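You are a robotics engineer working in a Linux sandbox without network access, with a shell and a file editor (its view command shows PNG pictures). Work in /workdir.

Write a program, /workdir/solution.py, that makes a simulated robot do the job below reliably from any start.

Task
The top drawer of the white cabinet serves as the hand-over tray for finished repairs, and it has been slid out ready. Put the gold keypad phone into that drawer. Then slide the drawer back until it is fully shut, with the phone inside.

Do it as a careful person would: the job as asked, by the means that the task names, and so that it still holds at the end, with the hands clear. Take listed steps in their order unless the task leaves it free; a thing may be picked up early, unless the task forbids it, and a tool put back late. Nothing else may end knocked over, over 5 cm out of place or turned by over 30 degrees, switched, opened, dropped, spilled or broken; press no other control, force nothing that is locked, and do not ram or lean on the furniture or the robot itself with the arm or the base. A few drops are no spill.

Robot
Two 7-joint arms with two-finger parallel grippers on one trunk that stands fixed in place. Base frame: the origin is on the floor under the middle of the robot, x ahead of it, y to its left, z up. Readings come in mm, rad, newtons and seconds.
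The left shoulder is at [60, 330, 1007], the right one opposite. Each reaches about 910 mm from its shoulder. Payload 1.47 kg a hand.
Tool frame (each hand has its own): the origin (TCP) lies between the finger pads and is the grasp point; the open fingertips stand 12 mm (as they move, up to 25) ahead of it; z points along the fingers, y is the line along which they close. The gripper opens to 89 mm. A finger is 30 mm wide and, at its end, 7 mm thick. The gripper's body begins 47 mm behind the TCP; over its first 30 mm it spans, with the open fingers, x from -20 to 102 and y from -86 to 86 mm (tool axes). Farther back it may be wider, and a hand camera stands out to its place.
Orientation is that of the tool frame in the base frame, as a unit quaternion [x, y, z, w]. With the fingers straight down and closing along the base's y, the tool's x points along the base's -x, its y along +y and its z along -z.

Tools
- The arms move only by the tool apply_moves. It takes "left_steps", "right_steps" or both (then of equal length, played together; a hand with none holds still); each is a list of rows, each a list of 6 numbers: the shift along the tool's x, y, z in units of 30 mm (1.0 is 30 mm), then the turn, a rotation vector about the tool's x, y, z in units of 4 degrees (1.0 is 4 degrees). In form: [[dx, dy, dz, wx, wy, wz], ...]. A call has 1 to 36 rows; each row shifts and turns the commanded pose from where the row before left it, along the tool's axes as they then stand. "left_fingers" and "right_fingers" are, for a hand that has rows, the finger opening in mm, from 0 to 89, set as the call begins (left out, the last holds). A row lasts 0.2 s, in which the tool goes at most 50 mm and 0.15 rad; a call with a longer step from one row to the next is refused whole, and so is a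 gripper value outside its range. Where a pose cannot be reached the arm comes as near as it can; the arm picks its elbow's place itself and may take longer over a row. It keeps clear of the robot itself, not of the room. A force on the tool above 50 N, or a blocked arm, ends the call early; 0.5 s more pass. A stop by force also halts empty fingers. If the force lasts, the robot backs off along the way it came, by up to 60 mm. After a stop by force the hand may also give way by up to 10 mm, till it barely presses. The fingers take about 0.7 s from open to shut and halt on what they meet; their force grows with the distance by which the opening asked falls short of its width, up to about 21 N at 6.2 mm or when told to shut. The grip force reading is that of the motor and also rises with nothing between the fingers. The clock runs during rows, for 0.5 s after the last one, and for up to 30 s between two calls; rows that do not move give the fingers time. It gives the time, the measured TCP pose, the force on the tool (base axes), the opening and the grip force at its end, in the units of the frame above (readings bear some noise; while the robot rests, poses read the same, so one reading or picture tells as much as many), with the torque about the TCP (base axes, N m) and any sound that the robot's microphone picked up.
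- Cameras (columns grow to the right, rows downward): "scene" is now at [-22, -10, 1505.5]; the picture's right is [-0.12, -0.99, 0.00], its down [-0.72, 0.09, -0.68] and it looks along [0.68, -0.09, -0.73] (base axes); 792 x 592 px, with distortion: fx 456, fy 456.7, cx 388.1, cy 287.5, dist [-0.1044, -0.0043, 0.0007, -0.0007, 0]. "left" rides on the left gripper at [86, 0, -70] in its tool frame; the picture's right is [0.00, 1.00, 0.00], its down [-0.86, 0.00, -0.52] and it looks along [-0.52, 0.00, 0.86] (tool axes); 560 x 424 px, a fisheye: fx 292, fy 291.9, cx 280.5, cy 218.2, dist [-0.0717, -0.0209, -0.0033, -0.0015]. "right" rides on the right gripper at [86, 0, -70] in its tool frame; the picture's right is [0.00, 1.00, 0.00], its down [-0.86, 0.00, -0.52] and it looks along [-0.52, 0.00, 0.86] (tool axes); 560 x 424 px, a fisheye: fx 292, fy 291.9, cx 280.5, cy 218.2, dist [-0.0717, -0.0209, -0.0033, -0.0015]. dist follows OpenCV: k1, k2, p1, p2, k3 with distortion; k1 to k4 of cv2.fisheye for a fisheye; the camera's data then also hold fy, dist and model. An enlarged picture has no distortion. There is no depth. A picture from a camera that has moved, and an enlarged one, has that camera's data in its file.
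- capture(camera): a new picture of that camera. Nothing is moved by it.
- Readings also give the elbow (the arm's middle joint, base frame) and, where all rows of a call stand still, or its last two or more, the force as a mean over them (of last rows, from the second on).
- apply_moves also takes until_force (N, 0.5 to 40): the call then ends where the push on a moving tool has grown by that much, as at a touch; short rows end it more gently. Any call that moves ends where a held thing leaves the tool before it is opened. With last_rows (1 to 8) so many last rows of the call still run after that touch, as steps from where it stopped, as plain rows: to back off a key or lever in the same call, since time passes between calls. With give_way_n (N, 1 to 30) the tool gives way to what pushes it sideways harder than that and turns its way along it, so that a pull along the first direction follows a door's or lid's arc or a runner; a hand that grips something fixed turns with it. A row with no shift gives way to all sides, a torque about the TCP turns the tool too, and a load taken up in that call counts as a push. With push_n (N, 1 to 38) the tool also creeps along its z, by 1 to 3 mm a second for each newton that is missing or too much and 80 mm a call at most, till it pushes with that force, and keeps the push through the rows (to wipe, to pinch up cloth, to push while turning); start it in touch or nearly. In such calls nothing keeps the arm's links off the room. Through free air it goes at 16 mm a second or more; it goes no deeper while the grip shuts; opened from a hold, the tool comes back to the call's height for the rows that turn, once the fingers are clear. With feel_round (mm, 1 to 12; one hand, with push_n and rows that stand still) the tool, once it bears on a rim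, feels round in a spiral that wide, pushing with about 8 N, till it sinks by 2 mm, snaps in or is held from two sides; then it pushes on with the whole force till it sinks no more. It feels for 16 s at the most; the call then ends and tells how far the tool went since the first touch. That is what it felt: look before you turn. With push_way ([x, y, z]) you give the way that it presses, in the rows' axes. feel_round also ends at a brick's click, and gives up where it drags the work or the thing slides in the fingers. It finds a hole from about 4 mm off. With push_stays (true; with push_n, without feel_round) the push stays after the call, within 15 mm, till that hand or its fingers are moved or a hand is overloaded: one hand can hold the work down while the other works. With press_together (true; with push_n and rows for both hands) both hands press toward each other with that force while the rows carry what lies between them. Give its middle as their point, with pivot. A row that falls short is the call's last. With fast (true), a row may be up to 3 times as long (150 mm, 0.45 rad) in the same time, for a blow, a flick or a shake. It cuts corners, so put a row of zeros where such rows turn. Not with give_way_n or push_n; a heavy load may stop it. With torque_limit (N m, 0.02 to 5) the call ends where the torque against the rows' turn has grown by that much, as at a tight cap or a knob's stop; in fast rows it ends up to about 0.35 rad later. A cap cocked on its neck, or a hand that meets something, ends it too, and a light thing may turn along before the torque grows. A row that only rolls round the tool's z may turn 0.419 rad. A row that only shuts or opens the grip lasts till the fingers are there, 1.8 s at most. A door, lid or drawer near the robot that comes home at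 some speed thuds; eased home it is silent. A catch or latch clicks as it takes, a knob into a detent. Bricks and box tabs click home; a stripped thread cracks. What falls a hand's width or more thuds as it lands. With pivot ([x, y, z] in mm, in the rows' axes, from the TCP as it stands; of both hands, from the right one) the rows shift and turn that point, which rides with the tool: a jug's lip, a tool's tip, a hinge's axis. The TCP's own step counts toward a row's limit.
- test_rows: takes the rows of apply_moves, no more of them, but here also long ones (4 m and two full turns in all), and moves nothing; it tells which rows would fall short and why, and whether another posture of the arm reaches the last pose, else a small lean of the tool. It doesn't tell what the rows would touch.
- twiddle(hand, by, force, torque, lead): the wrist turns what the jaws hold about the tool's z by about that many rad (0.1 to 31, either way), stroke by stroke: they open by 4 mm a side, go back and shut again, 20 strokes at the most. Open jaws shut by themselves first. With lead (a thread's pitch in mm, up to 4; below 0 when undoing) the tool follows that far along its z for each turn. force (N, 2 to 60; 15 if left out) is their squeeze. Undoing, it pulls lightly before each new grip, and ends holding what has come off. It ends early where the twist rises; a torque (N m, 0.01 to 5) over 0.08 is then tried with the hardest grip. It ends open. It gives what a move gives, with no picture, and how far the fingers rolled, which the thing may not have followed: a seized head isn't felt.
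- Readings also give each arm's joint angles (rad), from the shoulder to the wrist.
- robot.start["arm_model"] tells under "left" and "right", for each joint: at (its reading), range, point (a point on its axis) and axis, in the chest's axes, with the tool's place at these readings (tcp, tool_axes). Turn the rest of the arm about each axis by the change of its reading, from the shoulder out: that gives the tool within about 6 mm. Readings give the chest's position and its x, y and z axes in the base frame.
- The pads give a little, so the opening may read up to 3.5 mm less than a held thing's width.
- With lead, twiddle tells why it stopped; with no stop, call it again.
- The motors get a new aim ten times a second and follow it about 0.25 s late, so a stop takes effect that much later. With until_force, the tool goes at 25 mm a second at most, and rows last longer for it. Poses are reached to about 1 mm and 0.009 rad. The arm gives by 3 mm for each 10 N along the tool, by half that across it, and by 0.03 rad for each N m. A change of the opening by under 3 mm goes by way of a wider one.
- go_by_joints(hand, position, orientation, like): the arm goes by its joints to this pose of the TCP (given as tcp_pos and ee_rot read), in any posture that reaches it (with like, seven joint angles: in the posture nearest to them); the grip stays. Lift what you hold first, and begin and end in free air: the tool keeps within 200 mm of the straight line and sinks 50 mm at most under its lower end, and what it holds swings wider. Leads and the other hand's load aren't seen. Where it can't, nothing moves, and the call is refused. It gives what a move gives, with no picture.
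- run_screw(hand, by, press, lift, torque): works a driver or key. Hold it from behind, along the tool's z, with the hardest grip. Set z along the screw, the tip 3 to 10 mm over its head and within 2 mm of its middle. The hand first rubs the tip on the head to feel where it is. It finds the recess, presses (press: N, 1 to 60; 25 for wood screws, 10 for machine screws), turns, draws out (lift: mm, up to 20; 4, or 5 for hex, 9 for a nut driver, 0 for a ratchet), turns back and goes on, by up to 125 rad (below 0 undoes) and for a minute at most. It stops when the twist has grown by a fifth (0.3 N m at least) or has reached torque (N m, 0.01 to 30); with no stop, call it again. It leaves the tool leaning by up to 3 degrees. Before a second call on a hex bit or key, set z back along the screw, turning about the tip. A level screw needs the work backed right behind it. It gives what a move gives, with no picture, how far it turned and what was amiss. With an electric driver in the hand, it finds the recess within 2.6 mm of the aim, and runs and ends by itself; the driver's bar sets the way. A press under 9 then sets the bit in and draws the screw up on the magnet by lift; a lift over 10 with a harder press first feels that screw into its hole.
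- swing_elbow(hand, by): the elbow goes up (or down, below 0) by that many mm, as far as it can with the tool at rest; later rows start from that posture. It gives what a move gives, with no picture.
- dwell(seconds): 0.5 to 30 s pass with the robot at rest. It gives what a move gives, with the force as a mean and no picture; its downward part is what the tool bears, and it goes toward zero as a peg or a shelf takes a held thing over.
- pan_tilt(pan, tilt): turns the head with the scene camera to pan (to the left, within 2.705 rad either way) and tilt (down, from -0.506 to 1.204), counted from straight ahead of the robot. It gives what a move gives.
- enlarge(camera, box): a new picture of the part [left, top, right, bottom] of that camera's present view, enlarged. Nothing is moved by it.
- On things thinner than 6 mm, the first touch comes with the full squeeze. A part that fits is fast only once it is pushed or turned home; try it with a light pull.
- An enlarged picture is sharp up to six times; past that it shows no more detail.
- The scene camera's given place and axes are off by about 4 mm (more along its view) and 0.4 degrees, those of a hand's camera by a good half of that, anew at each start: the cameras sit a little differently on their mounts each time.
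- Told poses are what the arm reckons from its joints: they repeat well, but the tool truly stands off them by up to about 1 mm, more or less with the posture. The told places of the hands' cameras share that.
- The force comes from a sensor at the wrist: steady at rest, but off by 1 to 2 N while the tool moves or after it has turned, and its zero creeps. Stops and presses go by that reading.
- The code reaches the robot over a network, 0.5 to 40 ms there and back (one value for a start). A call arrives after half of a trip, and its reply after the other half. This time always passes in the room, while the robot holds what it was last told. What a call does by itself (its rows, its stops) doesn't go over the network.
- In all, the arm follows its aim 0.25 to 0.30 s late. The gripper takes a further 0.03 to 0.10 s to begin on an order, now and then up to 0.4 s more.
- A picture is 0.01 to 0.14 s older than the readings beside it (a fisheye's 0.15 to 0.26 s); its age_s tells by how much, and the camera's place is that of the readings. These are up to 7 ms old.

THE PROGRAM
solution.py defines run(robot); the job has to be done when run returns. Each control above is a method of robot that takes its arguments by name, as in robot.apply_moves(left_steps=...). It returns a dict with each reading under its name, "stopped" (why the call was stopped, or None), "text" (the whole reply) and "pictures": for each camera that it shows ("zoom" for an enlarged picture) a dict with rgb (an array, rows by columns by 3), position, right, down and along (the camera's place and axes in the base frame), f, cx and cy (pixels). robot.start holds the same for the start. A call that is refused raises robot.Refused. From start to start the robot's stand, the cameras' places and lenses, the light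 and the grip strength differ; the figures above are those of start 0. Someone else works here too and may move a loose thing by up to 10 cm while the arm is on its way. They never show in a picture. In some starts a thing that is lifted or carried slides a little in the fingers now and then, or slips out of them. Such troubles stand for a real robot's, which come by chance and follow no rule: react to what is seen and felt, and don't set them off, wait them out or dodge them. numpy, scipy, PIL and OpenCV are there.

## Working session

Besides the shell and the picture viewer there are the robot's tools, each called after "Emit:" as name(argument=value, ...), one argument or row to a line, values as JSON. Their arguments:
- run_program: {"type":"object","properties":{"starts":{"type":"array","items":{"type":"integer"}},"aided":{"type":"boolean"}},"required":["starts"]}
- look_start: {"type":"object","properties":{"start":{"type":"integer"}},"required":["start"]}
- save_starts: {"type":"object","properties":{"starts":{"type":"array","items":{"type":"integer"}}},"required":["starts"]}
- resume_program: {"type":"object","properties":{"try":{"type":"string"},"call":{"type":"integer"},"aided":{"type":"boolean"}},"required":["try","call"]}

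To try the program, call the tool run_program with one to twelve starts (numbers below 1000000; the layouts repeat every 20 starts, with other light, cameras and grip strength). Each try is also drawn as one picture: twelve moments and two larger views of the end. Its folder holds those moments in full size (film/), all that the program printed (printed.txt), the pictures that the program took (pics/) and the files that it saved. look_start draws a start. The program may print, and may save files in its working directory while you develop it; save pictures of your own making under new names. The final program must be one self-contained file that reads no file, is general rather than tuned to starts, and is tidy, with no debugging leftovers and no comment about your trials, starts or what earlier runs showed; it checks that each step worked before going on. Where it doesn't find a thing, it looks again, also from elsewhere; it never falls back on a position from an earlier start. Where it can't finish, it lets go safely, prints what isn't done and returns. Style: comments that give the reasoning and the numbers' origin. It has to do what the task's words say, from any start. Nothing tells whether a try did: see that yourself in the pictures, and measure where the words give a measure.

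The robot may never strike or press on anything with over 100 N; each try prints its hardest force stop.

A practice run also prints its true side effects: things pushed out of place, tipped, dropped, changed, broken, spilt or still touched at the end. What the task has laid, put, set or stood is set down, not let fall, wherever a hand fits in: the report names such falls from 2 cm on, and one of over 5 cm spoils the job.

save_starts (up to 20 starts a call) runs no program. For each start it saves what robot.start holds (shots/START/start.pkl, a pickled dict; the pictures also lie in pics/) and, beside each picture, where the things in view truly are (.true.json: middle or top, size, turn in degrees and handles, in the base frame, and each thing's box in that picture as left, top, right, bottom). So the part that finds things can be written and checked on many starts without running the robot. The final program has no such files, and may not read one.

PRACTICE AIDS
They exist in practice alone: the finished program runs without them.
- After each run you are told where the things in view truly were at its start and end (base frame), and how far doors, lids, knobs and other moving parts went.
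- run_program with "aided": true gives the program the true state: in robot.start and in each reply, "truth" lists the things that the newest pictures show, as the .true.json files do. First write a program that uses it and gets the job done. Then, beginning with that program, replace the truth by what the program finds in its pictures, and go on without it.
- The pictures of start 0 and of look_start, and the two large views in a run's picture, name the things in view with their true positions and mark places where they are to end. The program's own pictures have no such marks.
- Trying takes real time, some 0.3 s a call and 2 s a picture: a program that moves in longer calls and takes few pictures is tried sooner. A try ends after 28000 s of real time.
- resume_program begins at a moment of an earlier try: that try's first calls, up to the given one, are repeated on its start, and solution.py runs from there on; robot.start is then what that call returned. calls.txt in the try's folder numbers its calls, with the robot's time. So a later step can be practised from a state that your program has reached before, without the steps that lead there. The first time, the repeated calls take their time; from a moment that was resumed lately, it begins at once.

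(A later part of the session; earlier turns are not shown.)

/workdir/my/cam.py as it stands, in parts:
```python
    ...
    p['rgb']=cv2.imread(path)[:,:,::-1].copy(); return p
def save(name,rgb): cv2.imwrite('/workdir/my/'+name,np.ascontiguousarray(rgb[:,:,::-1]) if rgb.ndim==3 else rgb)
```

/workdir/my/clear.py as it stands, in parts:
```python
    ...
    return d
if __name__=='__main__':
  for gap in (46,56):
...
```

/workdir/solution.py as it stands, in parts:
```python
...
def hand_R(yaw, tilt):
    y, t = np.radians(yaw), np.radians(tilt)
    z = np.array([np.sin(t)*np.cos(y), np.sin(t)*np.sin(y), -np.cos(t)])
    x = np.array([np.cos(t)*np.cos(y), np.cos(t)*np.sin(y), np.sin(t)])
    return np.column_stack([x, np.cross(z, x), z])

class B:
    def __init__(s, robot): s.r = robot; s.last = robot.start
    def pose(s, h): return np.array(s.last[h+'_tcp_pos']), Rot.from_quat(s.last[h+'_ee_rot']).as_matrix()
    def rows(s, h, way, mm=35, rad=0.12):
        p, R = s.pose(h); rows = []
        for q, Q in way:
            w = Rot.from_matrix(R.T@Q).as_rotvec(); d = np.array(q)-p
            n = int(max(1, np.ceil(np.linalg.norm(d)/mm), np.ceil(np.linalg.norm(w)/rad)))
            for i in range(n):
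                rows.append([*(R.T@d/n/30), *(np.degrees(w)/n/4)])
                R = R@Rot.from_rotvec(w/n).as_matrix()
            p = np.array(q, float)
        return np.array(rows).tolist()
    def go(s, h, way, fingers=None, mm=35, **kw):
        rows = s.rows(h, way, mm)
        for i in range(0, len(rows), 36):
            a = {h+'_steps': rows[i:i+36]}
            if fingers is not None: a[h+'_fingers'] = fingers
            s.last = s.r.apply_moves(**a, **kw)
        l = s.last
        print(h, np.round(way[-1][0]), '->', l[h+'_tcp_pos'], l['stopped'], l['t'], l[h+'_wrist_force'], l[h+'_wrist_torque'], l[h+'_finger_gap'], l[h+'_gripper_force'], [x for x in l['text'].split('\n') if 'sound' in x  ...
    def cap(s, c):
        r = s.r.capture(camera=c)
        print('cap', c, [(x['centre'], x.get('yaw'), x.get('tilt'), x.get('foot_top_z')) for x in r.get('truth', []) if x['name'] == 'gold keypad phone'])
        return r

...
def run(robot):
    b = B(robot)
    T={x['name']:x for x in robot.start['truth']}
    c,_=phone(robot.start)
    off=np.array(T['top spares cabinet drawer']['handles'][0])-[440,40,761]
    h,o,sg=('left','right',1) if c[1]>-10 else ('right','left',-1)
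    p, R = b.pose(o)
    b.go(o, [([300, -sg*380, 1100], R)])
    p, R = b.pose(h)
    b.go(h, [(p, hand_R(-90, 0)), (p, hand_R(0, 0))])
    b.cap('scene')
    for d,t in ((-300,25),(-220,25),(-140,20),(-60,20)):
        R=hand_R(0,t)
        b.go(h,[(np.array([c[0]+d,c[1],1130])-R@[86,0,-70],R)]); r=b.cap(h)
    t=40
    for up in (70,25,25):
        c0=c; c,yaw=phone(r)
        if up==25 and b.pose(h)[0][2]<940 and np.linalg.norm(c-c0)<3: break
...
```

View /workdir/runs/004_start0/film.png

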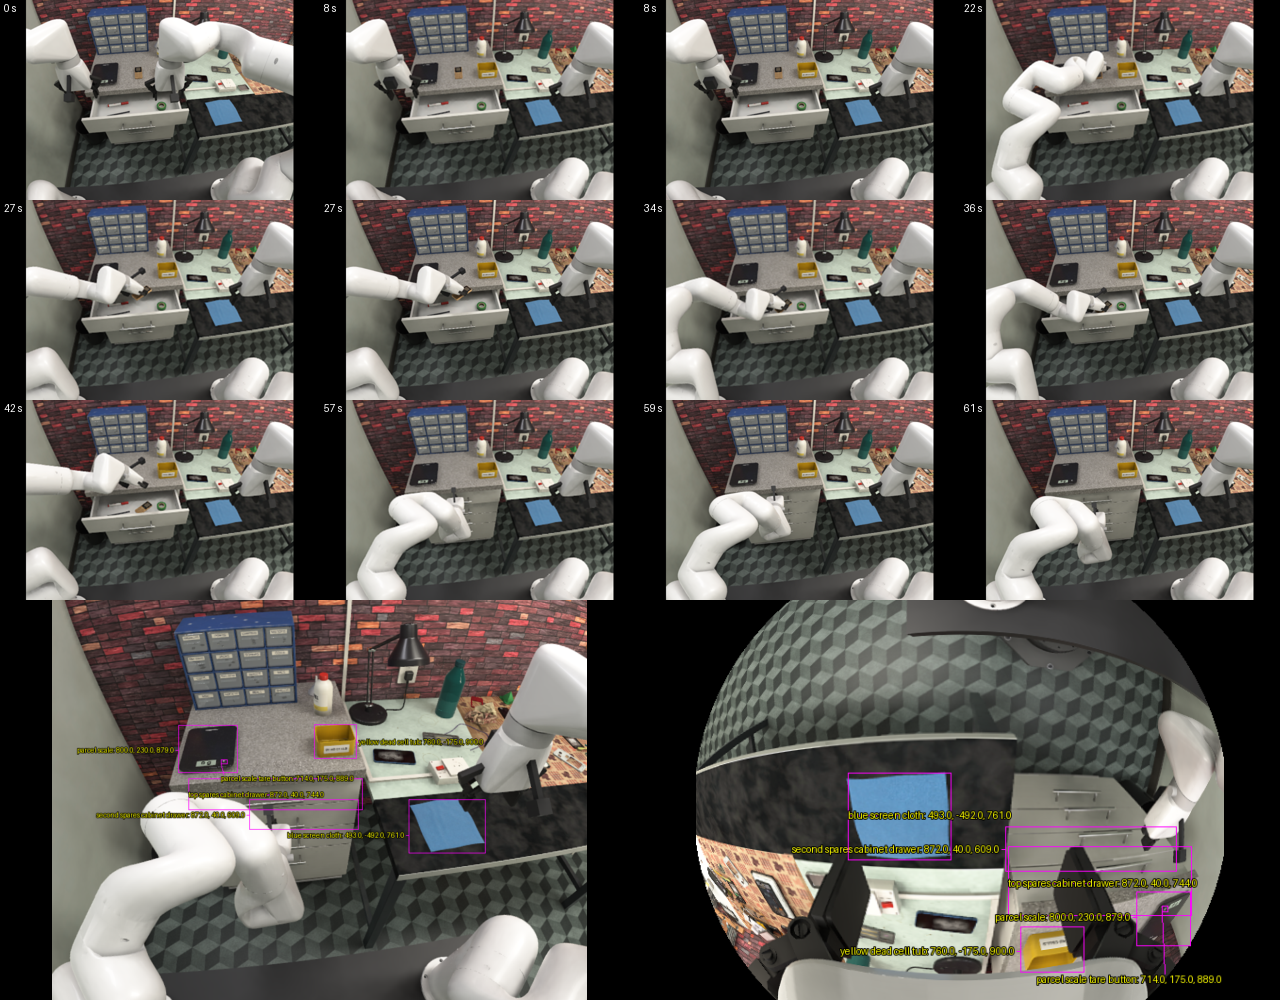

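```bash
cd /workdir; head -22 runs/004_start0/printed.txt | cut -c1-250 | tail -11; grep touch runs/004_start1/printed.txt; cat runs/004_start5/pics/00[5-7]_right.json; cd my; cat > mont.py <<'E'
import sys,glob
from cam import *
def mont(files,name,cols=4,w=420):
    im=[]
    for f in files:
        a=cv2.imread(f) if isinstance(f,str) else np.ascontiguousarray(f[:,:,::-1])
        a=cv2.resize(a,(w,int(w*.757)),interpolation=cv2.INTER_AREA)
        if isinstance(f,str): cv2.putText(a,f.split('/')[-3][-9:]+' '+f.split('/')[-1][:-4],(3,14),0,.45,(0,255,255),1)
        im.append(a)
    while len(im)%cols: im.append(im[0]*0)
    cv2.imwrite('/workdir/my/'+name,np.vstack([np.hstack(im[i:i+cols]) for i in range(0,len(im),cols)]))
if __name__=='__main__':
    f=sorted(glob.glob(f'/workdir/runs/{sys.argv[1]}/pics/*.png'))
    mont(f[int(sys.argv[2]):int(sys.argv[3]) if len(sys.argv)>3 else None],'a.png')
E
python3 mont.py 004_start0 8
```

```text
left [784.  10. 965.] -> [785.3, 10.6, 966.1] None 17.8 [-0.6, 1.6, -0.6] [-0.17, -0.15, -0.18] 66.0 0.1 []
cap left [([788.0, 10.0, 876.0], -90.0, 90, [870.0, 882.0])]
left [784.  10. 920.] -> [783.9, 9.8, 918.9] None 18.9 [-0.6, 1.8, -1.0] [-0.19, -0.19, -0.2] 66.0 0.2 []
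cap left [([788.0, 10.0, 876.0], -90.0, 90, [870.0, 882.0])]
left [784.  10. 890.] -> [784.0, 9.8, 894.6] stopped in row 10 (left hand): the force on the tool changed by as much as was asked; the commanded pose now lies on the row's line, as far along as the tool got 21.6 [-0.1, -0.3, 1.2] [0.01, 0.04, 0.03] 6
touch [ 0.         -0.2         0.02999273]
left [784.  10. 898.] -> [784.0, 9.5, 897.6] None 22.4 [0.2, -0.2, 0.0] [0.01, 0.03, 0.02] 66.0 0.0 []
left [784.  10. 898.] -> [784.0, 10.0, 899.1] None 23.6 [0.2, -0.3, 0.8] [-0.01, 0.08, 0.03] 47.9 21.0 []
cap left [([788.0, 11.0, 876.0], -90.0, 90, [870.0, 882.0])]
left [784.  10. 913.] -> [784.1, 10.2, 912.8] None 24.5 [0.0, 0.4, -0.6] [-0.05, 0.02, -0.03] 47.9 20.5 []
cap left [([788.0, 11.0, 890.0], -89.0, 90, [884.0, 896.0])]
touch [0.5        0.2        0.52999273]
{"position": [410.8, -289.7, 1136.9], "right": [-0.9986, 0.0523, 0.0039], "down": [0.0468, 0.8546, 0.5172], "along": [0.0237, 0.5166, -0.8559], "f": 292.0, "cx": 280.5, "cy": 218.2, "fy": 291.9, "dist": [-0.0717, -0.0209, -0.0033, -0.0015], "model": "fisheye", "age_s": 0.242}
```

View /workdir/my/a.png

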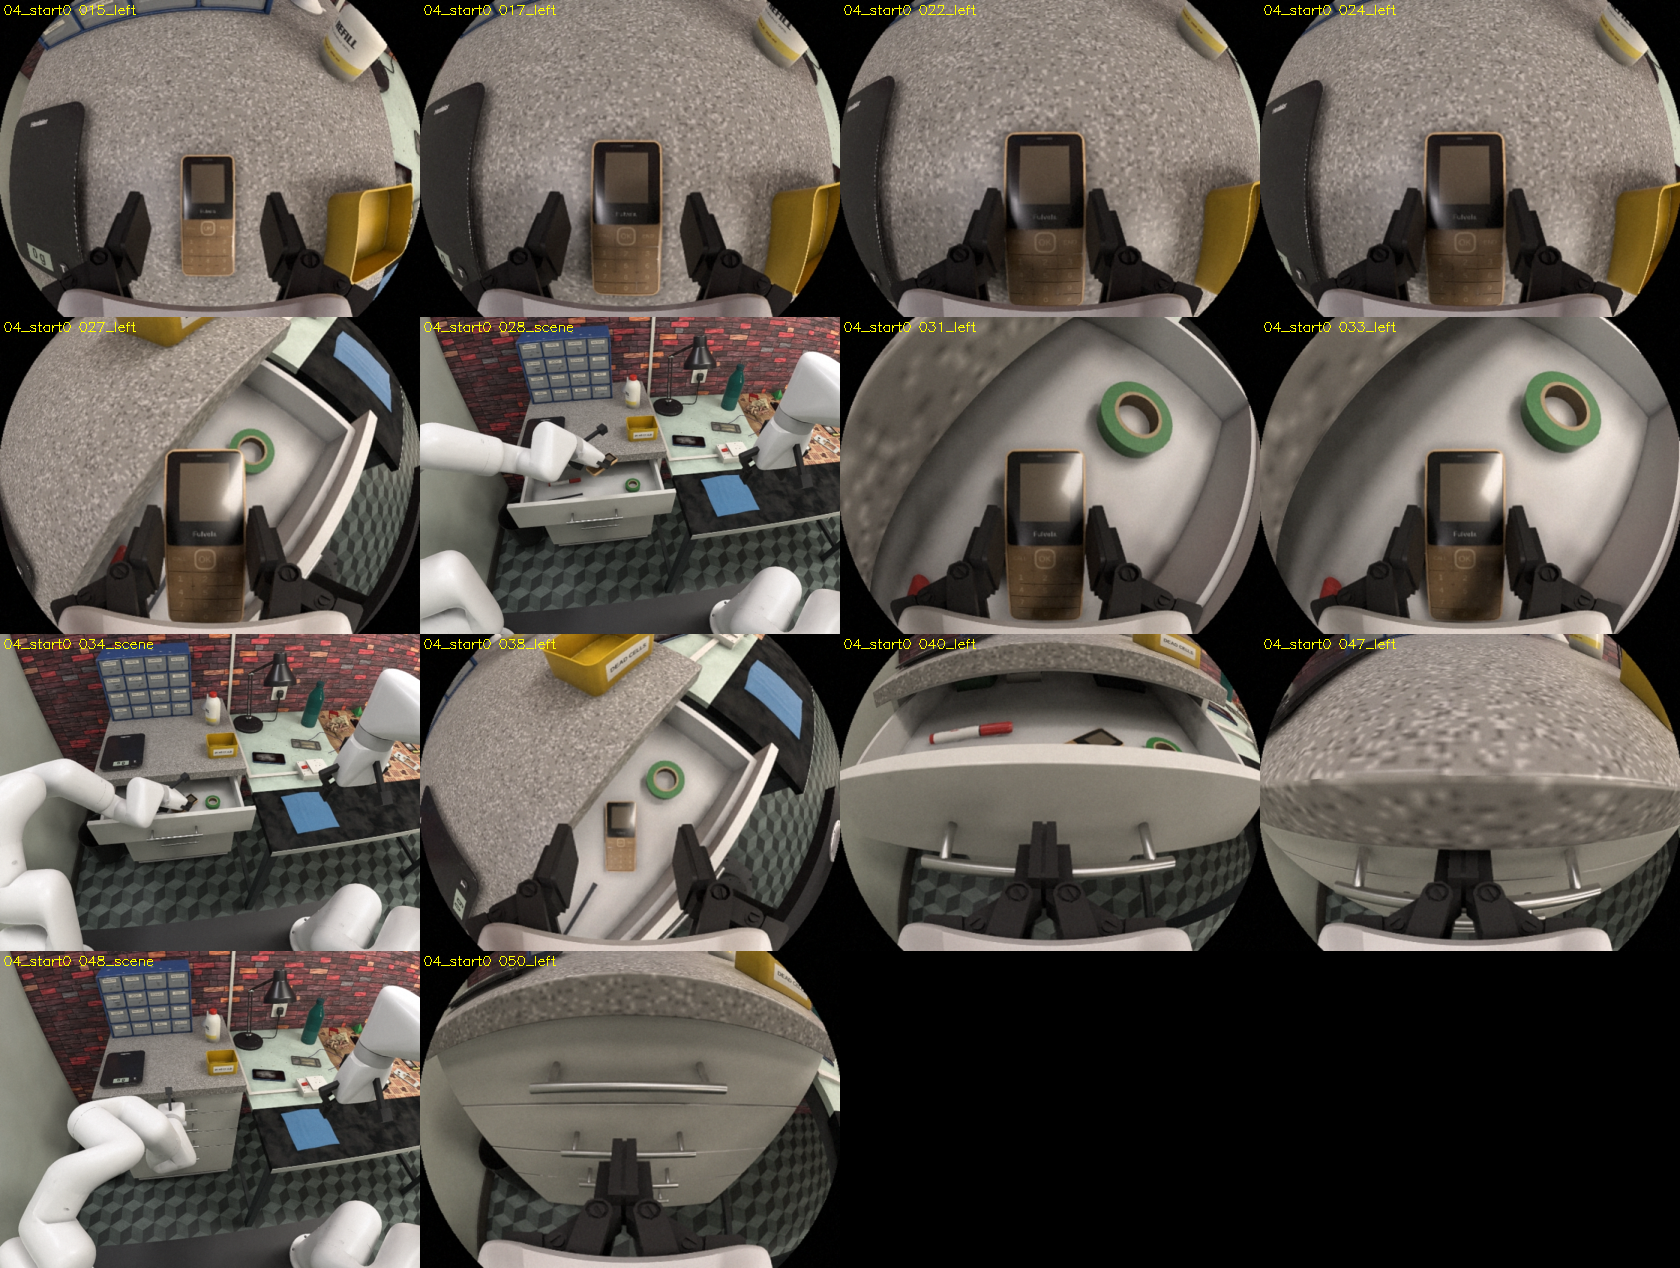

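```bash
cd /workdir; python3 - <<'E'
s=open('solution.py').read()
s=s.replace("(p, hand_R(-90, 0)), (p, hand_R(0, 0))","(p, hand_R(-sg*90, 0)), (p, hand_R(0, 0))")
s=s.replace("class B:","def print(*a):\n    open('log.txt','a').write(' '.join(map(str,a))+'\\n')\n\nclass B:")
s=s.replace("l[h+'_gripper_force'],","l[h+'_gripper_force'], l[h+'_elbow'], l[h+'_joint angles'],")
open('solution.py','w').write(s)
open('my/aided1.py','w').write(s)
E
```

```text
(no output)
```

Emit:
run_program(
  starts=[2,3,4,5,6,7,8,9,10,13,15,19],
  aided=true,
)

```text
start 2: the program ran to its end; ended at 61 s after 42 calls; force stops 0; side effects: none; picture: runs/005_start2/film.png
truly, at the start (base frame, mm): gold keypad phone middle [738.0, 10.0, 876.0], turned -90.0 degrees; top spares cabinet drawer inside top [686.0, 40.0, 728.0], turned -90.0 degrees; top spares cabinet drawer middle [622.0, 40.0, 744.0], slid to 200.0 (shut 0.0, open 445.0); yellow dead cell tub middle [710.0, -175.0, 900.0], turned -90.0 degrees; parcel scale tare button middle [664.0, 175.0, 889.0], slid to -0.0 (shut 0.0, open 2.0); insulating tape middle [550.0, -120.0, 738.0], turned -90.0 degrees; phone end key middle [729.0, -5.0, 882.0], slid to -0.0 (shut 0.0, open 1.0); nylon pry stick middle [526.0, 160.0, 731.0], turned -82.0 degrees; parcel scale middle [750.0, 230.0, 879.0], turned -90.0 degrees; marker pen middle [600.0, 160.0, 737.0], turned -85.0 degrees; blue screen cloth middle [443.0, -492.0, 761.0], its own corners [[348.0, -405.0, 761.0], [355.0, -582.0, 761.0], [532.0, -576.0, 761.0], [526.0, -400.0, 761.0]], 100% lying open
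truly, at the end (base frame, mm): top spares cabinet drawer middle [822.0, 40.0, 744.0], slid to -0.0 (shut 0.0, open 445.0); parcel scale tare button middle [664.0, 175.0, 889.0], slid to -0.0 (shut 0.0, open 2.0); yellow dead cell tub middle [710.0, -175.0, 900.0], turned -90.0 degrees; parcel scale middle [750.0, 230.0, 879.0], turned -90.0 degrees; blue screen cloth middle [443.0, -492.0, 761.0], its own corners [[348.0, -405.0, 761.0], [355.0, -582.0, 761.0], [532.0, -576.0, 761.0], [526.0, -400.0, 761.0]], 100% lying open; second spares cabinet drawer middle [822.0, 40.0, 609.0], slid to 0.0 (shut 0.0, open 445.0)
truly, parts that move: top spares cabinet drawer slides from 0 (shut) to 445 (open) mm: 200 at the start, -0 to 200 on the way, -0 at the end; parcel scale tare button slides from 0 (shut) to 2 (open) mm: -0 at the start, -0 to -0 on the way, -0 at the end; phone end key slides from 0 (shut) to 1 (open) mm: -0 at the start, -0 to -0 on the way, -0 at the end; phone zero key slides from 0 (shut) to 1 (open) mm: -0 at the start, -0 to -0 on the way, -0 at the end; phone star key slides from 0 (shut) to 1 (open) mm: -0 at the start, -0 to -0 on the way, -0 at the end; phone hash key slides from 0 (shut) to 1 (open) mm: -0 at the start, -0 to -0 on the way, -0 at the end; phone eight key slides from 0 (shut) to 1 (open) mm: -0 at the start, -0 to -0 on the way, -0 at the end; phone seven key slides from 0 (shut) to 1 (open) mm: -0 at the start, -0 to -0 on the way, -0 at the end

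start 3: the program ran to its end; ended at 63 s after 42 calls; force stops 0; side effects: none; picture: runs/005_start3/film.png
truly, at the start (base frame, mm): gold keypad phone middle [788.0, 10.0, 876.0], turned -90.0 degrees; top spares cabinet drawer inside top [736.0, 40.0, 728.0], turned -90.0 degrees; top spares cabinet drawer middle [672.0, 40.0, 744.0], slid to 200.0 (shut 0.0, open 445.0); parcel scale tare button middle [714.0, 175.0, 889.0], slid to -0.0 (shut 0.0, open 2.0); insulating tape middle [600.0, -120.0, 738.0], turned -90.0 degrees; nylon pry stick middle [576.0, 160.0, 731.0], turned -82.0 degrees; yellow dead cell tub middle [760.0, -175.0, 900.0], turned -90.0 degrees; marker pen middle [650.0, 160.0, 737.0], turned -85.0 degrees
truly, at the end (base frame, mm): top spares cabinet drawer middle [872.0, 40.0, 744.0], slid to -0.0 (shut 0.0, open 445.0); parcel scale tare button middle [714.0, 175.0, 889.0], slid to -0.0 (shut 0.0, open 2.0); yellow dead cell tub middle [760.0, -175.0, 900.0], turned -90.0 degrees; parcel scale middle [800.0, 230.0, 879.0], turned -90.0 degrees; second spares cabinet drawer middle [872.0, 40.0, 609.0], slid to 0.0 (shut 0.0, open 445.0); blue screen cloth middle [493.0, -492.0, 761.0], its own corners [[398.0, -405.0, 761.0], [405.0, -582.0, 761.0], [582.0, -576.0, 761.0], [576.0, -400.0, 761.0]], 100% lying open
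truly, parts that move: top spares cabinet drawer slides from 0 (shut) to 445 (open) mm: 200 at the start, -0 to 200 on the way, -0 at the end; parcel scale tare button slides from 0 (shut) to 2 (open) mm: -0 at the start, -0 to -0 on the way, -0 at the end; phone zero key slides from 0 (shut) to 1 (open) mm: -0 at the start, -0 to -0 on the way, -0 at the end; phone star key slides from 0 (shut) to 1 (open) mm: -0 at the start, -0 to -0 on the way, -0 at the end; phone hash key slides from 0 (shut) to 1 (open) mm: -0 at the start, -0 to -0 on the way, -0 at the end; phone eight key slides from 0 (shut) to 1 (open) mm: -0 at the start, -0 to -0 on the way, -0 at the end; phone seven key slides from 0 (shut) to 1 (open) mm: -0 at the start, -0 to -0 on the way, -0 at the end; phone nine key slides from 0 (shut) to 1 (open) mm: -0 at the start, -0 to -0 on the way, -0 at the end

start 4: the program ran to its end; ended at 24 s after 24 calls; force stops 0; side effects: none; picture: runs/005_start4/film.png
truly, at the start (base frame, mm): gold keypad phone middle [738.0, 60.0, 876.0], turned -90.0 degrees; top spares cabinet drawer inside top [686.0, 90.0, 728.0], turned -90.0 degrees; top spares cabinet drawer middle [622.0, 90.0, 744.0], slid to 200.0 (shut 0.0, open 445.0); parcel scale tare button middle [664.0, 225.0, 889.0], slid to -0.0 (shut 0.0, open 2.0); yellow dead cell tub middle [710.0, -125.0, 900.0], turned -90.0 degrees; nylon pry stick middle [526.0, 210.0, 731.0], turned -82.0 degrees; insulating tape middle [550.0, -70.0, 738.0], turned -90.0 degrees; marker pen middle [600.0, 210.0, 737.0], turned -85.0 degrees; parcel scale middle [750.0, 280.0, 879.0], turned -90.0 degrees; phone call key middle [729.0, 74.0, 882.0], slid to -0.0 (shut 0.0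, open 1.0); phone ok key middle [729.0, 60.0, 882.0], slid to -0.0 (shut 0.0, open 1.0); phone end key middle [729.0, 45.0, 882.0], slid to -0.0 (shut 0.0, open 1.0)
truly, at the end (base frame, mm): gold keypad phone middle [707.0, 56.0, 876.0], turned -99.0 degrees; top spares cabinet drawer inside top [686.0, 90.0, 728.0], turned -90.0 degrees; top spares cabinet drawer middle [622.0, 90.0, 744.0], slid to 200.0 (shut 0.0, open 445.0); phone hash key middle [656.0, 49.0, 882.0], slid to -0.0 (shut 0.0, open 1.0); phone zero key middle [658.0, 64.0, 882.0], slid to -0.0 (shut 0.0, open 1.0); phone nine key middle [665.0, 48.0, 882.0], slid to -0.0 (shut 0.0, open 1.0); phone star key middle [660.0, 78.0, 882.0], slid to -0.0 (shut 0.0, open 1.0); phone eight key middle [667.0, 62.0, 882.0], slid to -0.0 (shut 0.0, open 1.0); phone seven key middle [670.0, 77.0, 882.0], slid to -0.0 (shut 0.0, open 1.0); phone six key middle [674.0, 46.0, 882.0], slid to -0.0 (shut 0.0, open 1.0); phone five key middle [676.0, 61.0, 882.0], slid to -0.0 (shut 0.0, open 1.0); phone four key middle [679.0, 75.0, 882.0], slid to -0.0 (shut 0.0, open 1.0); phone three key middle [683.0, 45.0, 882.0], slid to -0.0 (shut 0.0, open 1.0); phone two key middle [685.0, 59.0, 882.0], slid to -0.0 (shut 0.0, open 1.0); phone one key middle [688.0, 74.0, 882.0], slid to -0.0 (shut 0.0, open 1.0); phone end key middle [695.0, 43.0, 882.0], slid to -0.0 (shut 0.0, open 1.0)
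truly, parts that move: top spares cabinet drawer slides from 0 (shut) to 445 (open) mm: 200 at the start, 200 to 200 on the way, 200 at the end; parcel scale tare button slides from 0 (shut) to 2 (open) mm: -0 at the start, -0 to -0 on the way, -0 at the end; phone call key slides from 0 (shut) to 1 (open) mm: -0 at the start, -0 to -0 on the way, -0 at the end; phone ok key slides from 0 (shut) to 1 (open) mm: -0 at the start, -0 to -0 on the way, -0 at the end; phone end key slides from 0 (shut) to 1 (open) mm: -0 at the start, -0 to -0 on the way, -0 at the end; phone zero key slides from 0 (shut) to 1 (open) mm: -0 at the start, -0 to -0 on the way, -0 at the end; phone hash key slides from 0 (shut) to 1 (open) mm: -0 at the start, -0 to -0 on the way, -0 at the end; phone star key slides from 0 (shut) to 1 (open) mm: -0 at the start, -0 to -0 on the way, -0 at the end

start 5: the program ran to its end; ended at 60 s after 42 calls; force stops 0; side effects: none; picture: runs/005_start5/film.png
truly, at the start (base frame, mm): gold keypad phone middle [738.0, -40.0, 876.0], turned -90.0 degrees; top spares cabinet drawer inside top [686.0, -10.0, 728.0], turned -90.0 degrees; top spares cabinet drawer middle [622.0, -10.0, 744.0], slid to 200.0 (shut 0.0, open 445.0); parcel scale tare button middle [664.0, 125.0, 889.0], slid to -0.0 (shut 0.0, open 2.0); yellow dead cell tub middle [710.0, -225.0, 900.0], turned -90.0 degrees; insulating tape middle [550.0, -170.0, 738.0], turned -90.0 degrees; parcel scale middle [750.0, 180.0, 879.0], turned -90.0 degrees; phone hash key middle [689.0, -55.0, 882.0], slid to -0.0 (shut 0.0, open 1.0); nylon pry stick middle [526.0, 110.0, 731.0], turned -82.0 degrees; marker pen middle [600.0, 110.0, 737.0], turned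 -85.0 degrees; phone end key middle [729.0, -55.0, 882.0], slid to -0.0 (shut 0.0, open 1.0); phone ok key middle [729.0, -40.0, 882.0], slid to -0.0 (shut 0.0, open 1.0); phone call key middle [729.0, -26.0, 882.0], slid to -0.0 (shut 0.0, open 1.0)
truly, at the end (base frame, mm): gold keypad phone middle [751.0, -48.0, 734.0], turned -37.0 degrees; top spares cabinet drawer middle [822.0, -10.0, 744.0], slid to -0.0 (shut 0.0, open 445.0); parcel scale tare button middle [664.0, 125.0, 889.0], slid to -0.0 (shut 0.0, open 2.0); nylon pry stick middle [726.0, 110.0, 731.0], turned -82.0 degrees; insulating tape middle [750.0, -170.0, 738.0], turned -90.0 degrees; yellow dead cell tub middle [710.0, -225.0, 900.0], turned -90.0 degrees; parcel scale middle [750.0, 180.0, 879.0], turned -90.0 degrees; marker pen middle [800.0, 110.0, 737.0], turned -85.0 degrees; second spares cabinet drawer middle [822.0, -10.0, 609.0], slid to 0.0 (shut 0.0, open 445.0)
truly, parts that move: top spares cabinet drawer slides from 0 (shut) to 445 (open) mm: 200 at the start, -0 to 200 on the way, -0 at the end; parcel scale tare button slides from 0 (shut) to 2 (open) mm: -0 at the start, -0 to -0 on the way, -0 at the end; phone hash key slides from 0 (shut) to 1 (open) mm: -0 at the start, -0 to -0 on the way, -0 at the end; phone end key slides from 0 (shut) to 1 (open) mm: -0 at the start, -0 to -0 on the way, -0 at the end; phone ok key slides from 0 (shut) to 1 (open) mm: -0 at the start, -0 to -0 on the way, -0 at the end; phone call key slides from 0 (shut) to 1 (open) mm: -0 at the start, -0 to -0 on the way, -0 at the end; phone zero key slides from 0 (shut) to 1 (open) mm: -0 at the start, -0 to -0 on the way, -0 at the end; phone star key slides from 0 (shut) to 1 (open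) mm: -0 at the start, -0 to -0 on the way, -0 at the end

start 6: the program ran to its end; ended at 24 s after 24 calls; force stops 0; side effects: none; picture: runs/005_start6/film.png
truly, at the start (base frame, mm): gold keypad phone middle [788.0, 10.0, 876.0], turned -90.0 degrees; top spares cabinet drawer inside top [736.0, 40.0, 728.0], turned -90.0 degrees; top spares cabinet drawer middle [672.0, 40.0, 744.0], slid to 200.0 (shut 0.0, open 445.0)
truly, at the end (base frame, mm): gold keypad phone middle [787.0, 11.0, 876.0], turned -90.0 degrees; top spares cabinet drawer inside top [736.0, 40.0, 728.0], turned -90.0 degrees; top spares cabinet drawer middle [672.0, 40.0, 744.0], slid to 200.0 (shut 0.0, open 445.0); phone three key middle [766.0, -4.0, 882.0], slid to -0.0 (shut 0.0, open 1.0); phone ok key middle [778.0, 11.0, 882.0], slid to -0.0 (shut 0.0, open 1.0); phone one key middle [766.0, 25.0, 882.0], slid to -0.0 (shut 0.0, open 1.0); phone four key middle [756.0, 25.0, 882.0], slid to -0.0 (shut 0.0, open 1.0); phone end key middle [778.0, -4.0, 882.0], slid to -0.0 (shut 0.0, open 1.0); phone call key middle [778.0, 25.0, 882.0], slid to -0.0 (shut 0.0, open 1.0); parcel scale tare button middle [714.0, 175.0, 889.0], slid to -0.0 (shut 0.0, open 2.0); yellow dead cell tub middle [760.0, -175.0, 900.0], turned -90.0 degrees; parcel scale middle [800.0, 230.0, 879.0], turned -90.0 degrees; marker pen middle [650.0, 160.0, 737.0], turned -85.0 degrees; insulating tape middle [600.0, -120.0, 738.0], turned -90.0 degrees; alcohol refill bottle middle [980.0, -170.0, 945.0], turned -90.0 degrees; red refill cap middle [980.0, -170.0, 1015.0], turned -90.0 degrees
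truly, parts that move: top spares cabinet drawer slides from 0 (shut) to 445 (open) mm: 200 at the start, 200 to 200 on the way, 200 at the end; parcel scale tare button slides from 0 (shut) to 2 (open) mm: -0 at the start, -0 to -0 on the way, -0 at the end; phone ok key slides from 0 (shut) to 1 (open) mm: -0 at the start, -0 to -0 on the way, -0 at the end; phone end key slides from 0 (shut) to 1 (open) mm: -0 at the start, -0 to -0 on the way, -0 at the end; phone zero key slides from 0 (shut) to 1 (open) mm: -0 at the start, -0 to -0 on the way, -0 at the end; phone hash key slides from 0 (shut) to 1 (open) mm: -0 at the start, -0 to -0 on the way, -0 at the end; phone star key slides from 0 (shut) to 1 (open) mm: -0 at the start, -0 to -0 on the way, -0 at the end; phone eight key slides from 0 (shut) to 1 (open) mm: -0 at the start, -0 to -0 on the way, -0 at the end

start 7: the program ran to its end; ended at 61 s after 42 calls; force stops 0; side effects: none; picture: runs/005_start7/film.png
truly, at the start (base frame, mm): gold keypad phone middle [738.0, 60.0, 876.0], turned -90.0 degrees; top spares cabinet drawer inside top [686.0, 90.0, 728.0], turned -90.0 degrees; top spares cabinet drawer middle [622.0, 90.0, 744.0], slid to 200.0 (shut 0.0, open 445.0); parcel scale tare button middle [664.0, 225.0, 889.0], slid to -0.0 (shut 0.0, open 2.0); nylon pry stick middle [526.0, 210.0, 731.0], turned -82.0 degrees; yellow dead cell tub middle [710.0, -125.0, 900.0], turned -90.0 degrees; marker pen middle [600.0, 210.0, 737.0], turned -85.0 degrees; insulating tape middle [550.0, -70.0, 738.0], turned -90.0 degrees; phone call key middle [729.0, 75.0, 882.0], slid to -0.0 (shut 0.0, open 1.0); parcel scale middle [750.0, 280.0, 879.0], turned -90.0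 degrees; phone ok key middle [729.0, 60.0, 882.0], slid to -0.0 (shut 0.0, open 1.0); phone end key middle [729.0, 45.0, 882.0], slid to -0.0 (shut 0.0, open 1.0)
truly, at the end (base frame, mm): top spares cabinet drawer middle [822.0, 90.0, 744.0], slid to -0.0 (shut 0.0, open 445.0); parcel scale tare button middle [664.0, 225.0, 889.0], slid to -0.0 (shut 0.0, open 2.0); yellow dead cell tub middle [710.0, -125.0, 900.0], turned -90.0 degrees; parcel scale middle [750.0, 280.0, 879.0], turned -90.0 degrees; blue screen cloth middle [443.0, -442.0, 761.0], its own corners [[348.0, -355.0, 761.0], [355.0, -532.0, 761.0], [532.0, -526.0, 761.0], [526.0, -349.0, 761.0]], 100% lying open; second spares cabinet drawer middle [822.0, 90.0, 609.0], slid to 0.0 (shut 0.0, open 445.0)
truly, parts that move: top spares cabinet drawer slides from 0 (shut) to 445 (open) mm: 200 at the start, -0 to 200 on the way, -0 at the end; parcel scale tare button slides from 0 (shut) to 2 (open) mm: -0 at the start, -0 to -0 on the way, -0 at the end; phone call key slides from 0 (shut) to 1 (open) mm: -0 at the start, -0 to -0 on the way, -0 at the end; phone ok key slides from 0 (shut) to 1 (open) mm: -0 at the start, -0 to -0 on the way, -0 at the end; phone end key slides from 0 (shut) to 1 (open) mm: -0 at the start, -0 to -0 on the way, -0 at the end; phone zero key slides from 0 (shut) to 1 (open) mm: -0 at the start, -0 to -0 on the way, -0 at the end; phone hash key slides from 0 (shut) to 1 (open) mm: -0 at the start, -0 to -0 on the way, -0 at the end; phone star key slides from 0 (shut) to 1 (open) mm: -0 at the start, -0 to -0 on the way, -0 at the end

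start 8: the program ran to its end; ended at 62 s after 42 calls; force stops 0; side effects: none; picture: runs/005_start8/film.png
truly, at the start (base frame, mm): gold keypad phone middle [738.0, 10.0, 876.0], turned -90.0 degrees; top spares cabinet drawer inside top [686.0, 40.0, 728.0], turned -90.0 degrees; top spares cabinet drawer middle [622.0, 40.0, 744.0], slid to 200.0 (shut 0.0, open 445.0); insulating tape middle [550.0, -120.0, 738.0], turned -90.0 degrees; yellow dead cell tub middle [710.0, -175.0, 900.0], turned -90.0 degrees; parcel scale tare button middle [664.0, 175.0, 889.0], slid to -0.0 (shut 0.0, open 2.0); phone end key middle [729.0, -5.0, 882.0], slid to -0.0 (shut 0.0, open 1.0); phone ok key middle [729.0, 10.0, 882.0], slid to -0.0 (shut 0.0, open 1.0); phone call key middle [729.0, 24.0, 882.0], slid to -0.0 (shut 0.0, open 1.0)
truly, at the end (base frame, mm): top spares cabinet drawer middle [822.0, 40.0, 744.0], slid to -0.0 (shut 0.0, open 445.0); parcel scale tare button middle [664.0, 175.0, 889.0], slid to -0.0 (shut 0.0, open 2.0); yellow dead cell tub middle [710.0, -175.0, 900.0], turned -90.0 degrees; parcel scale middle [750.0, 230.0, 879.0], turned -90.0 degrees; blue screen cloth middle [443.0, -492.0, 761.0], its own corners [[348.0, -405.0, 761.0], [355.0, -582.0, 761.0], [532.0, -576.0, 761.0], [526.0, -400.0, 761.0]], 100% lying open; second spares cabinet drawer middle [822.0, 40.0, 609.0], slid to 0.0 (shut 0.0, open 445.0)
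truly, parts that move: top spares cabinet drawer slides from 0 (shut) to 445 (open) mm: 200 at the start, -0 to 200 on the way, -0 at the end; parcel scale tare button slides from 0 (shut) to 2 (open) mm: -0 at the start, -0 to -0 on the way, -0 at the end; phone end key slides from 0 (shut) to 1 (open) mm: -0 at the start, -0 to -0 on the way, -0 at the end; phone ok key slides from 0 (shut) to 1 (open) mm: -0 at the start, -0 to -0 on the way, -0 at the end; phone call key slides from 0 (shut) to 1 (open) mm: -0 at the start, -0 to -0 on the way, -0 at the end; phone star key slides from 0 (shut) to 1 (open) mm: -0 at the start, -0 to -0 on the way, -0 at the end; phone zero key slides from 0 (shut) to 1 (open) mm: -0 at the start, -0 to -0 on the way, -0 at the end; phone hash key slides from 0 (shut) to 1 (open) mm: -0 at the start, -0 to -0 on the way, -0 at the end

start 9: the program ran to its end; ended at 27 s after 24 calls; force stops 0; side effects: none; picture: runs/005_start9/film.png
truly, at the start (base frame, mm): gold keypad phone middle [788.0, 10.0, 876.0], turned -90.0 degrees; top spares cabinet drawer inside top [736.0, 40.0, 728.0], turned -90.0 degrees; top spares cabinet drawer middle [672.0, 40.0, 744.0], slid to 200.0 (shut 0.0, open 445.0); parcel scale tare button middle [714.0, 175.0, 889.0], slid to -0.0 (shut 0.0, open 2.0); nylon pry stick middle [576.0, 160.0, 731.0], turned -82.0 degrees; marker pen middle [650.0, 160.0, 737.0], turned -85.0 degrees; parcel scale middle [800.0, 230.0, 879.0], turned -90.0 degrees; phone end key middle [779.0, -5.0, 882.0], slid to -0.0 (shut 0.0, open 1.0)
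truly, at the end (base frame, mm): gold keypad phone middle [721.0, 7.0, 876.0], turned -111.0 degrees; top spares cabinet drawer inside top [736.0, 40.0, 728.0], turned -90.0 degrees; top spares cabinet drawer middle [672.0, 40.0, 744.0], slid to 200.0 (shut 0.0, open 445.0); phone hash key middle [670.0, 10.0, 882.0], slid to -0.0 (shut 0.0, open 1.0); phone nine key middle [679.0, 7.0, 882.0], slid to -0.0 (shut 0.0, open 1.0); phone zero key middle [675.0, 24.0, 882.0], slid to -0.0 (shut 0.0, open 1.0); phone six key middle [687.0, 4.0, 882.0], slid to -0.0 (shut 0.0, open 1.0); phone eight key middle [684.0, 21.0, 882.0], slid to -0.0 (shut 0.0, open 1.0); phone five key middle [693.0, 18.0, 882.0], slid to -0.0 (shut 0.0, open 1.0); phone star key middle [681.0, 38.0, 882.0], slid to -0.0 (shut 0.0, open 1.0); phone three key middle [696.0, 1.0, 882.0], slid to -0.0 (shut 0.0, open 1.0); phone seven key middle [689.0, 34.0, 882.0], slid to -0.0 (shut 0.0, open 1.0); phone two key middle [701.0, 14.0, 882.0], slid to -0.0 (shut 0.0, open 1.0); phone four key middle [698.0, 31.0, 882.0], slid to -0.0 (shut 0.0, open 1.0); phone end key middle [708.0, -4.0, 882.0], slid to -0.0 (shut 0.0, open 1.0); phone one key middle [706.0, 28.0, 882.0], slid to -0.0 (shut 0.0, open 1.0)
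truly, parts that move: top spares cabinet drawer slides from 0 (shut) to 445 (open) mm: 200 at the start, 200 to 200 on the way, 200 at the end; parcel scale tare button slides from 0 (shut) to 2 (open) mm: -0 at the start, -0 to -0 on the way, -0 at the end; phone end key slides from 0 (shut) to 1 (open) mm: -0 at the start, -0 to -0 on the way, -0 at the end; phone call key slides from 0 (shut) to 1 (open) mm: -0 at the start, -0 to -0 on the way, -0 at the end; phone zero key slides from 0 (shut) to 1 (open) mm: -0 at the start, -0 to -0 on the way, -0 at the end; phone star key slides from 0 (shut) to 1 (open) mm: -0 at the start, -0 to -0 on the way, -0 at the end; phone hash key slides from 0 (shut) to 1 (open) mm: -0 at the start, -0 to -0 on the way, -0 at the end; phone eight key slides from 0 (shut) to 1 (open) mm: -0 at the start, -0 to -0 on the way, -0 at the end

start 10: the program ran to its end; ended at 60 s after 42 calls; force stops 0; side effects: none; picture: runs/005_start10/film.png
truly, at the start (base frame, mm): gold keypad phone middle [738.0, 60.0, 876.0], turned -90.0 degrees; top spares cabinet drawer inside top [686.0, 90.0, 728.0], turned -90.0 degrees; top spares cabinet drawer middle [622.0, 90.0, 744.0], slid to 200.0 (shut 0.0, open 445.0); yellow dead cell tub middle [710.0, -125.0, 900.0], turned -90.0 degrees; insulating tape middle [550.0, -70.0, 738.0], turned -90.0 degrees; phone call key middle [729.0, 74.0, 882.0], slid to -0.0 (shut 0.0, open 1.0); parcel scale tare button middle [664.0, 225.0, 889.0], slid to -0.0 (shut 0.0, open 2.0); blue screen cloth middle [443.0, -442.0, 761.0], its own corners [[348.0, -355.0, 761.0], [355.0, -532.0, 761.0], [532.0, -526.0, 761.0], [526.0, -350.0, 761.0]], 100% lying open
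truly, at the end (base frame, mm): top spares cabinet drawer middle [822.0, 90.0, 744.0], slid to -0.0 (shut 0.0, open 445.0); parcel scale tare button middle [664.0, 225.0, 889.0], slid to -0.0 (shut 0.0, open 2.0); yellow dead cell tub middle [710.0, -125.0, 900.0], turned -90.0 degrees; parcel scale middle [750.0, 280.0, 879.0], turned -90.0 degrees; blue screen cloth middle [443.0, -442.0, 761.0], its own corners [[348.0, -355.0, 761.0], [355.0, -532.0, 761.0], [532.0, -526.0, 761.0], [526.0, -350.0, 761.0]], 100% lying open; second spares cabinet drawer middle [822.0, 90.0, 609.0], slid to 0.0 (shut 0.0, open 445.0)
truly, parts that move: top spares cabinet drawer slides from 0 (shut) to 445 (open) mm: 200 at the start, -0 to 200 on the way, -0 at the end; phone call key slides from 0 (shut) to 1 (open) mm: -0 at the start, -0 to -0 on the way, -0 at the end; parcel scale tare button slides from 0 (shut) to 2 (open) mm: -0 at the start, -0 to -0 on the way, -0 at the end; phone zero key slides from 0 (shut) to 1 (open) mm: -0 at the start, -0 to -0 on the way, -0 at the end; phone star key slides from 0 (shut) to 1 (open) mm: -0 at the start, -0 to -0 on the way, -0 at the end; phone hash key slides from 0 (shut) to 1 (open) mm: -0 at the start, -0 to -0 on the way, -0 at the end; phone eight key slides from 0 (shut) to 1 (open) mm: -0 at the start, -0 to -0 on the way, -0 at the end; phone seven key slides from 0 (shut) to 1 (open) mm: -0 at the start, -0 to -0 on the way, -0 at the end

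start 13: the program ran to its end; ended at 25 s after 24 calls; force stops 0; side effects: none; picture: runs/005_start13/film.png
truly, at the start (base frame, mm): gold keypad phone middle [738.0, -40.0, 876.0], turned -90.0 degrees; top spares cabinet drawer inside top [686.0, -10.0, 728.0], turned -90.0 degrees; top spares cabinet drawer middle [622.0, -10.0, 744.0], slid to 200.0 (shut 0.0, open 445.0); parcel scale tare button middle [664.0, 125.0, 889.0], slid to -0.0 (shut 0.0, open 2.0); nylon pry stick middle [526.0, 110.0, 731.0], turned -82.0 degrees; parcel scale middle [750.0, 180.0, 879.0], turned -90.0 degrees; marker pen middle [600.0, 110.0, 737.0], turned -85.0 degrees; yellow dead cell tub middle [710.0, -225.0, 900.0], turned -90.0 degrees; insulating tape middle [550.0, -170.0, 738.0], turned -90.0 degrees
truly, at the end (base frame, mm): gold keypad phone middle [703.0, -40.0, 876.0], turned -81.0 degrees; top spares cabinet drawer inside top [686.0, -10.0, 728.0], turned -90.0 degrees; top spares cabinet drawer middle [622.0, -10.0, 744.0], slid to 200.0 (shut 0.0, open 445.0); phone zero key middle [654.0, -48.0, 882.0], slid to -0.0 (shut 0.0, open 1.0); phone star key middle [652.0, -33.0, 882.0], slid to -0.0 (shut 0.0, open 1.0); phone hash key middle [656.0, -62.0, 882.0], slid to -0.0 (shut 0.0, open 1.0); phone eight key middle [663.0, -46.0, 882.0], slid to -0.0 (shut 0.0, open 1.0); phone seven key middle [661.0, -32.0, 882.0], slid to -0.0 (shut 0.0, open 1.0); phone nine key middle [665.0, -61.0, 882.0], slid to -0.0 (shut 0.0, open 1.0); phone five key middle [672.0, -45.0, 882.0], slid to -0.0 (shut 0.0, open 1.0); phone four key middle [670.0, -30.0, 882.0], slid to -0.0 (shut 0.0, open 1.0); phone six key middle [675.0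, -59.0, 882.0], slid to -0.0 (shut 0.0, open 1.0); phone two key middle [681.0, -43.0, 882.0], slid to -0.0 (shut 0.0, open 1.0); phone one key middle [679.0, -29.0, 882.0], slid to -0.0 (shut 0.0, open 1.0); phone three key middle [684.0, -58.0, 882.0], slid to -0.0 (shut 0.0, open 1.0); phone ok key middle [694.0, -41.0, 882.0], slid to -0.0 (shut 0.0, open 1.0)
truly, parts that move: top spares cabinet drawer slides from 0 (shut) to 445 (open) mm: 200 at the start, 200 to 200 on the way, 200 at the end; parcel scale tare button slides from 0 (shut) to 2 (open) mm: -0 at the start, -0 to -0 on the way, -0 at the end; phone zero key slides from 0 (shut) to 1 (open) mm: -0 at the start, -0 to -0 on the way, -0 at the end; phone star key slides from 0 (shut) to 1 (open) mm: -0 at the start, -0 to -0 on the way, -0 at the end; phone hash key slides from 0 (shut) to 1 (open) mm: -0 at the start, -0 to -0 on the way, -0 at the end; phone eight key slides from 0 (shut) to 1 (open) mm: -0 at the start, -0 to -0 on the way, -0 at the end; phone seven key slides from 0 (shut) to 1 (open) mm: -0 at the start, -0 to -0 on the way, -0 at the end; phone nine key slides from 0 (shut) to 1 (open) mm: -0 at the start, -0 to -0 on the way, -0 at the end

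start 15: the program ran to its end; ended at 61 s after 42 calls; force stops 0; side effects: none; picture: runs/005_start15/film.png
truly, at the start (base frame, mm): gold keypad phone middle [738.0, -40.0, 876.0], turned -90.0 degrees; top spares cabinet drawer inside top [686.0, -10.0, 728.0], turned -90.0 degrees; top spares cabinet drawer middle [622.0, -10.0, 744.0], slid to 200.0 (shut 0.0, open 445.0); parcel scale tare button middle [664.0, 125.0, 889.0], slid to -0.0 (shut 0.0, open 2.0); insulating tape middle [550.0, -170.0, 738.0], turned -90.0 degrees; yellow dead cell tub middle [710.0, -225.0, 900.0], turned -90.0 degrees; nylon pry stick middle [526.0, 110.0, 731.0], turned -82.0 degrees
truly, at the end (base frame, mm): gold keypad phone middle [751.0, -49.0, 734.0], turned -37.0 degrees; top spares cabinet drawer middle [822.0, -10.0, 744.0], slid to -0.0 (shut 0.0, open 445.0); parcel scale tare button middle [664.0, 125.0, 889.0], slid to -0.0 (shut 0.0, open 2.0); nylon pry stick middle [726.0, 110.0, 731.0], turned -82.0 degrees; insulating tape middle [750.0, -170.0, 738.0], turned -90.0 degrees; yellow dead cell tub middle [710.0, -225.0, 900.0], turned -90.0 degrees; parcel scale middle [750.0, 180.0, 879.0], turned -90.0 degrees; marker pen middle [800.0, 110.0, 737.0], turned -85.0 degrees; second spares cabinet drawer middle [822.0, -10.0, 609.0], slid to 0.0 (shut 0.0, open 445.0)
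truly, parts that move: top spares cabinet drawer slides from 0 (shut) to 445 (open) mm: 200 at the start, -0 to 200 on the way, -0 at the end; parcel scale tare button slides from 0 (shut) to 2 (open) mm: -0 at the start, -0 to -0 on the way, -0 at the end; phone end key slides from 0 (shut) to 1 (open) mm: -0 at the start, -0 to -0 on the way, -0 at the end; phone zero key slides from 0 (shut) to 1 (open) mm: -0 at the start, -0 to -0 on the way, -0 at the end; phone star key slides from 0 (shut) to 1 (open) mm: -0 at the start, -0 to -0 on the way, -0 at the end; phone hash key slides from 0 (shut) to 1 (open) mm: -0 at the start, -0 to -0 on the way, -0 at the end; phone eight key slides from 0 (shut) to 1 (open) mm: -0 at the start, -0 to -0 on the way, -0 at the end; phone seven key slides from 0 (shut) to 1 (open) mm: -0 at the start, -0 to -0 on the way, -0 at the end

start 19: the program ran to its end; ended at 60 s after 42 calls; force stops 0; side effects: none; picture: runs/005_start19/film.png
truly, at the start (base frame, mm): gold keypad phone middle [738.0, 10.0, 876.0], turned -90.0 degrees; top spares cabinet drawer inside top [686.0, 40.0, 728.0], turned -90.0 degrees; top spares cabinet drawer middle [622.0, 40.0, 744.0], slid to 200.0 (shut 0.0, open 445.0); parcel scale tare button middle [664.0, 175.0, 889.0], slid to -0.0 (shut 0.0, open 2.0); nylon pry stick middle [526.0, 160.0, 731.0], turned -82.0 degrees; insulating tape middle [550.0, -120.0, 738.0], turned -90.0 degrees; yellow dead cell tub middle [710.0, -175.0, 900.0], turned -90.0 degrees; parcel scale middle [750.0, 230.0, 879.0], turned -90.0 degrees; marker pen middle [600.0, 160.0, 737.0], turned -85.0 degrees
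truly, at the end (base frame, mm): top spares cabinet drawer middle [822.0, 40.0, 744.0], slid to -0.0 (shut 0.0, open 445.0); parcel scale tare button middle [664.0, 175.0, 889.0], slid to -0.0 (shut 0.0, open 2.0); yellow dead cell tub middle [710.0, -175.0, 900.0], turned -90.0 degrees; parcel scale middle [750.0, 230.0, 879.0], turned -90.0 degrees; blue screen cloth middle [443.0, -492.0, 761.0], its own corners [[348.0, -405.0, 761.0], [355.0, -582.0, 761.0], [532.0, -576.0, 761.0], [526.0, -400.0, 761.0]], 100% lying open; second spares cabinet drawer middle [822.0, 40.0, 609.0], slid to 0.0 (shut 0.0, open 445.0)
truly, parts that move: top spares cabinet drawer slides from 0 (shut) to 445 (open) mm: 200 at the start, -0 to 200 on the way, -0 at the end; parcel scale tare button slides from 0 (shut) to 2 (open) mm: -0 at the start, -0 to -0 on the way, -0 at the end; phone zero key slides from 0 (shut) to 1 (open) mm: -0 at the start, -0 to -0 on the way, -0 at the end; phone hash key slides from 0 (shut) to 1 (open) mm: -0 at the start, -0 to -0 on the way, -0 at the end; phone star key slides from 0 (shut) to 1 (open) mm: -0 at the start, -0 to -0 on the way, -0 at the end; phone eight key slides from 0 (shut) to 1 (open) mm: -0 at the start, -0 to -0 on the way, -0 at the end; phone nine key slides from 0 (shut) to 1 (open) mm: -0 at the start, -0 to -0 on the way, -0 at the end; phone seven key slides from 0 (shut) to 1 (open) mm: -0 at the start, -0 to -0 on the way, -0 at the end
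```

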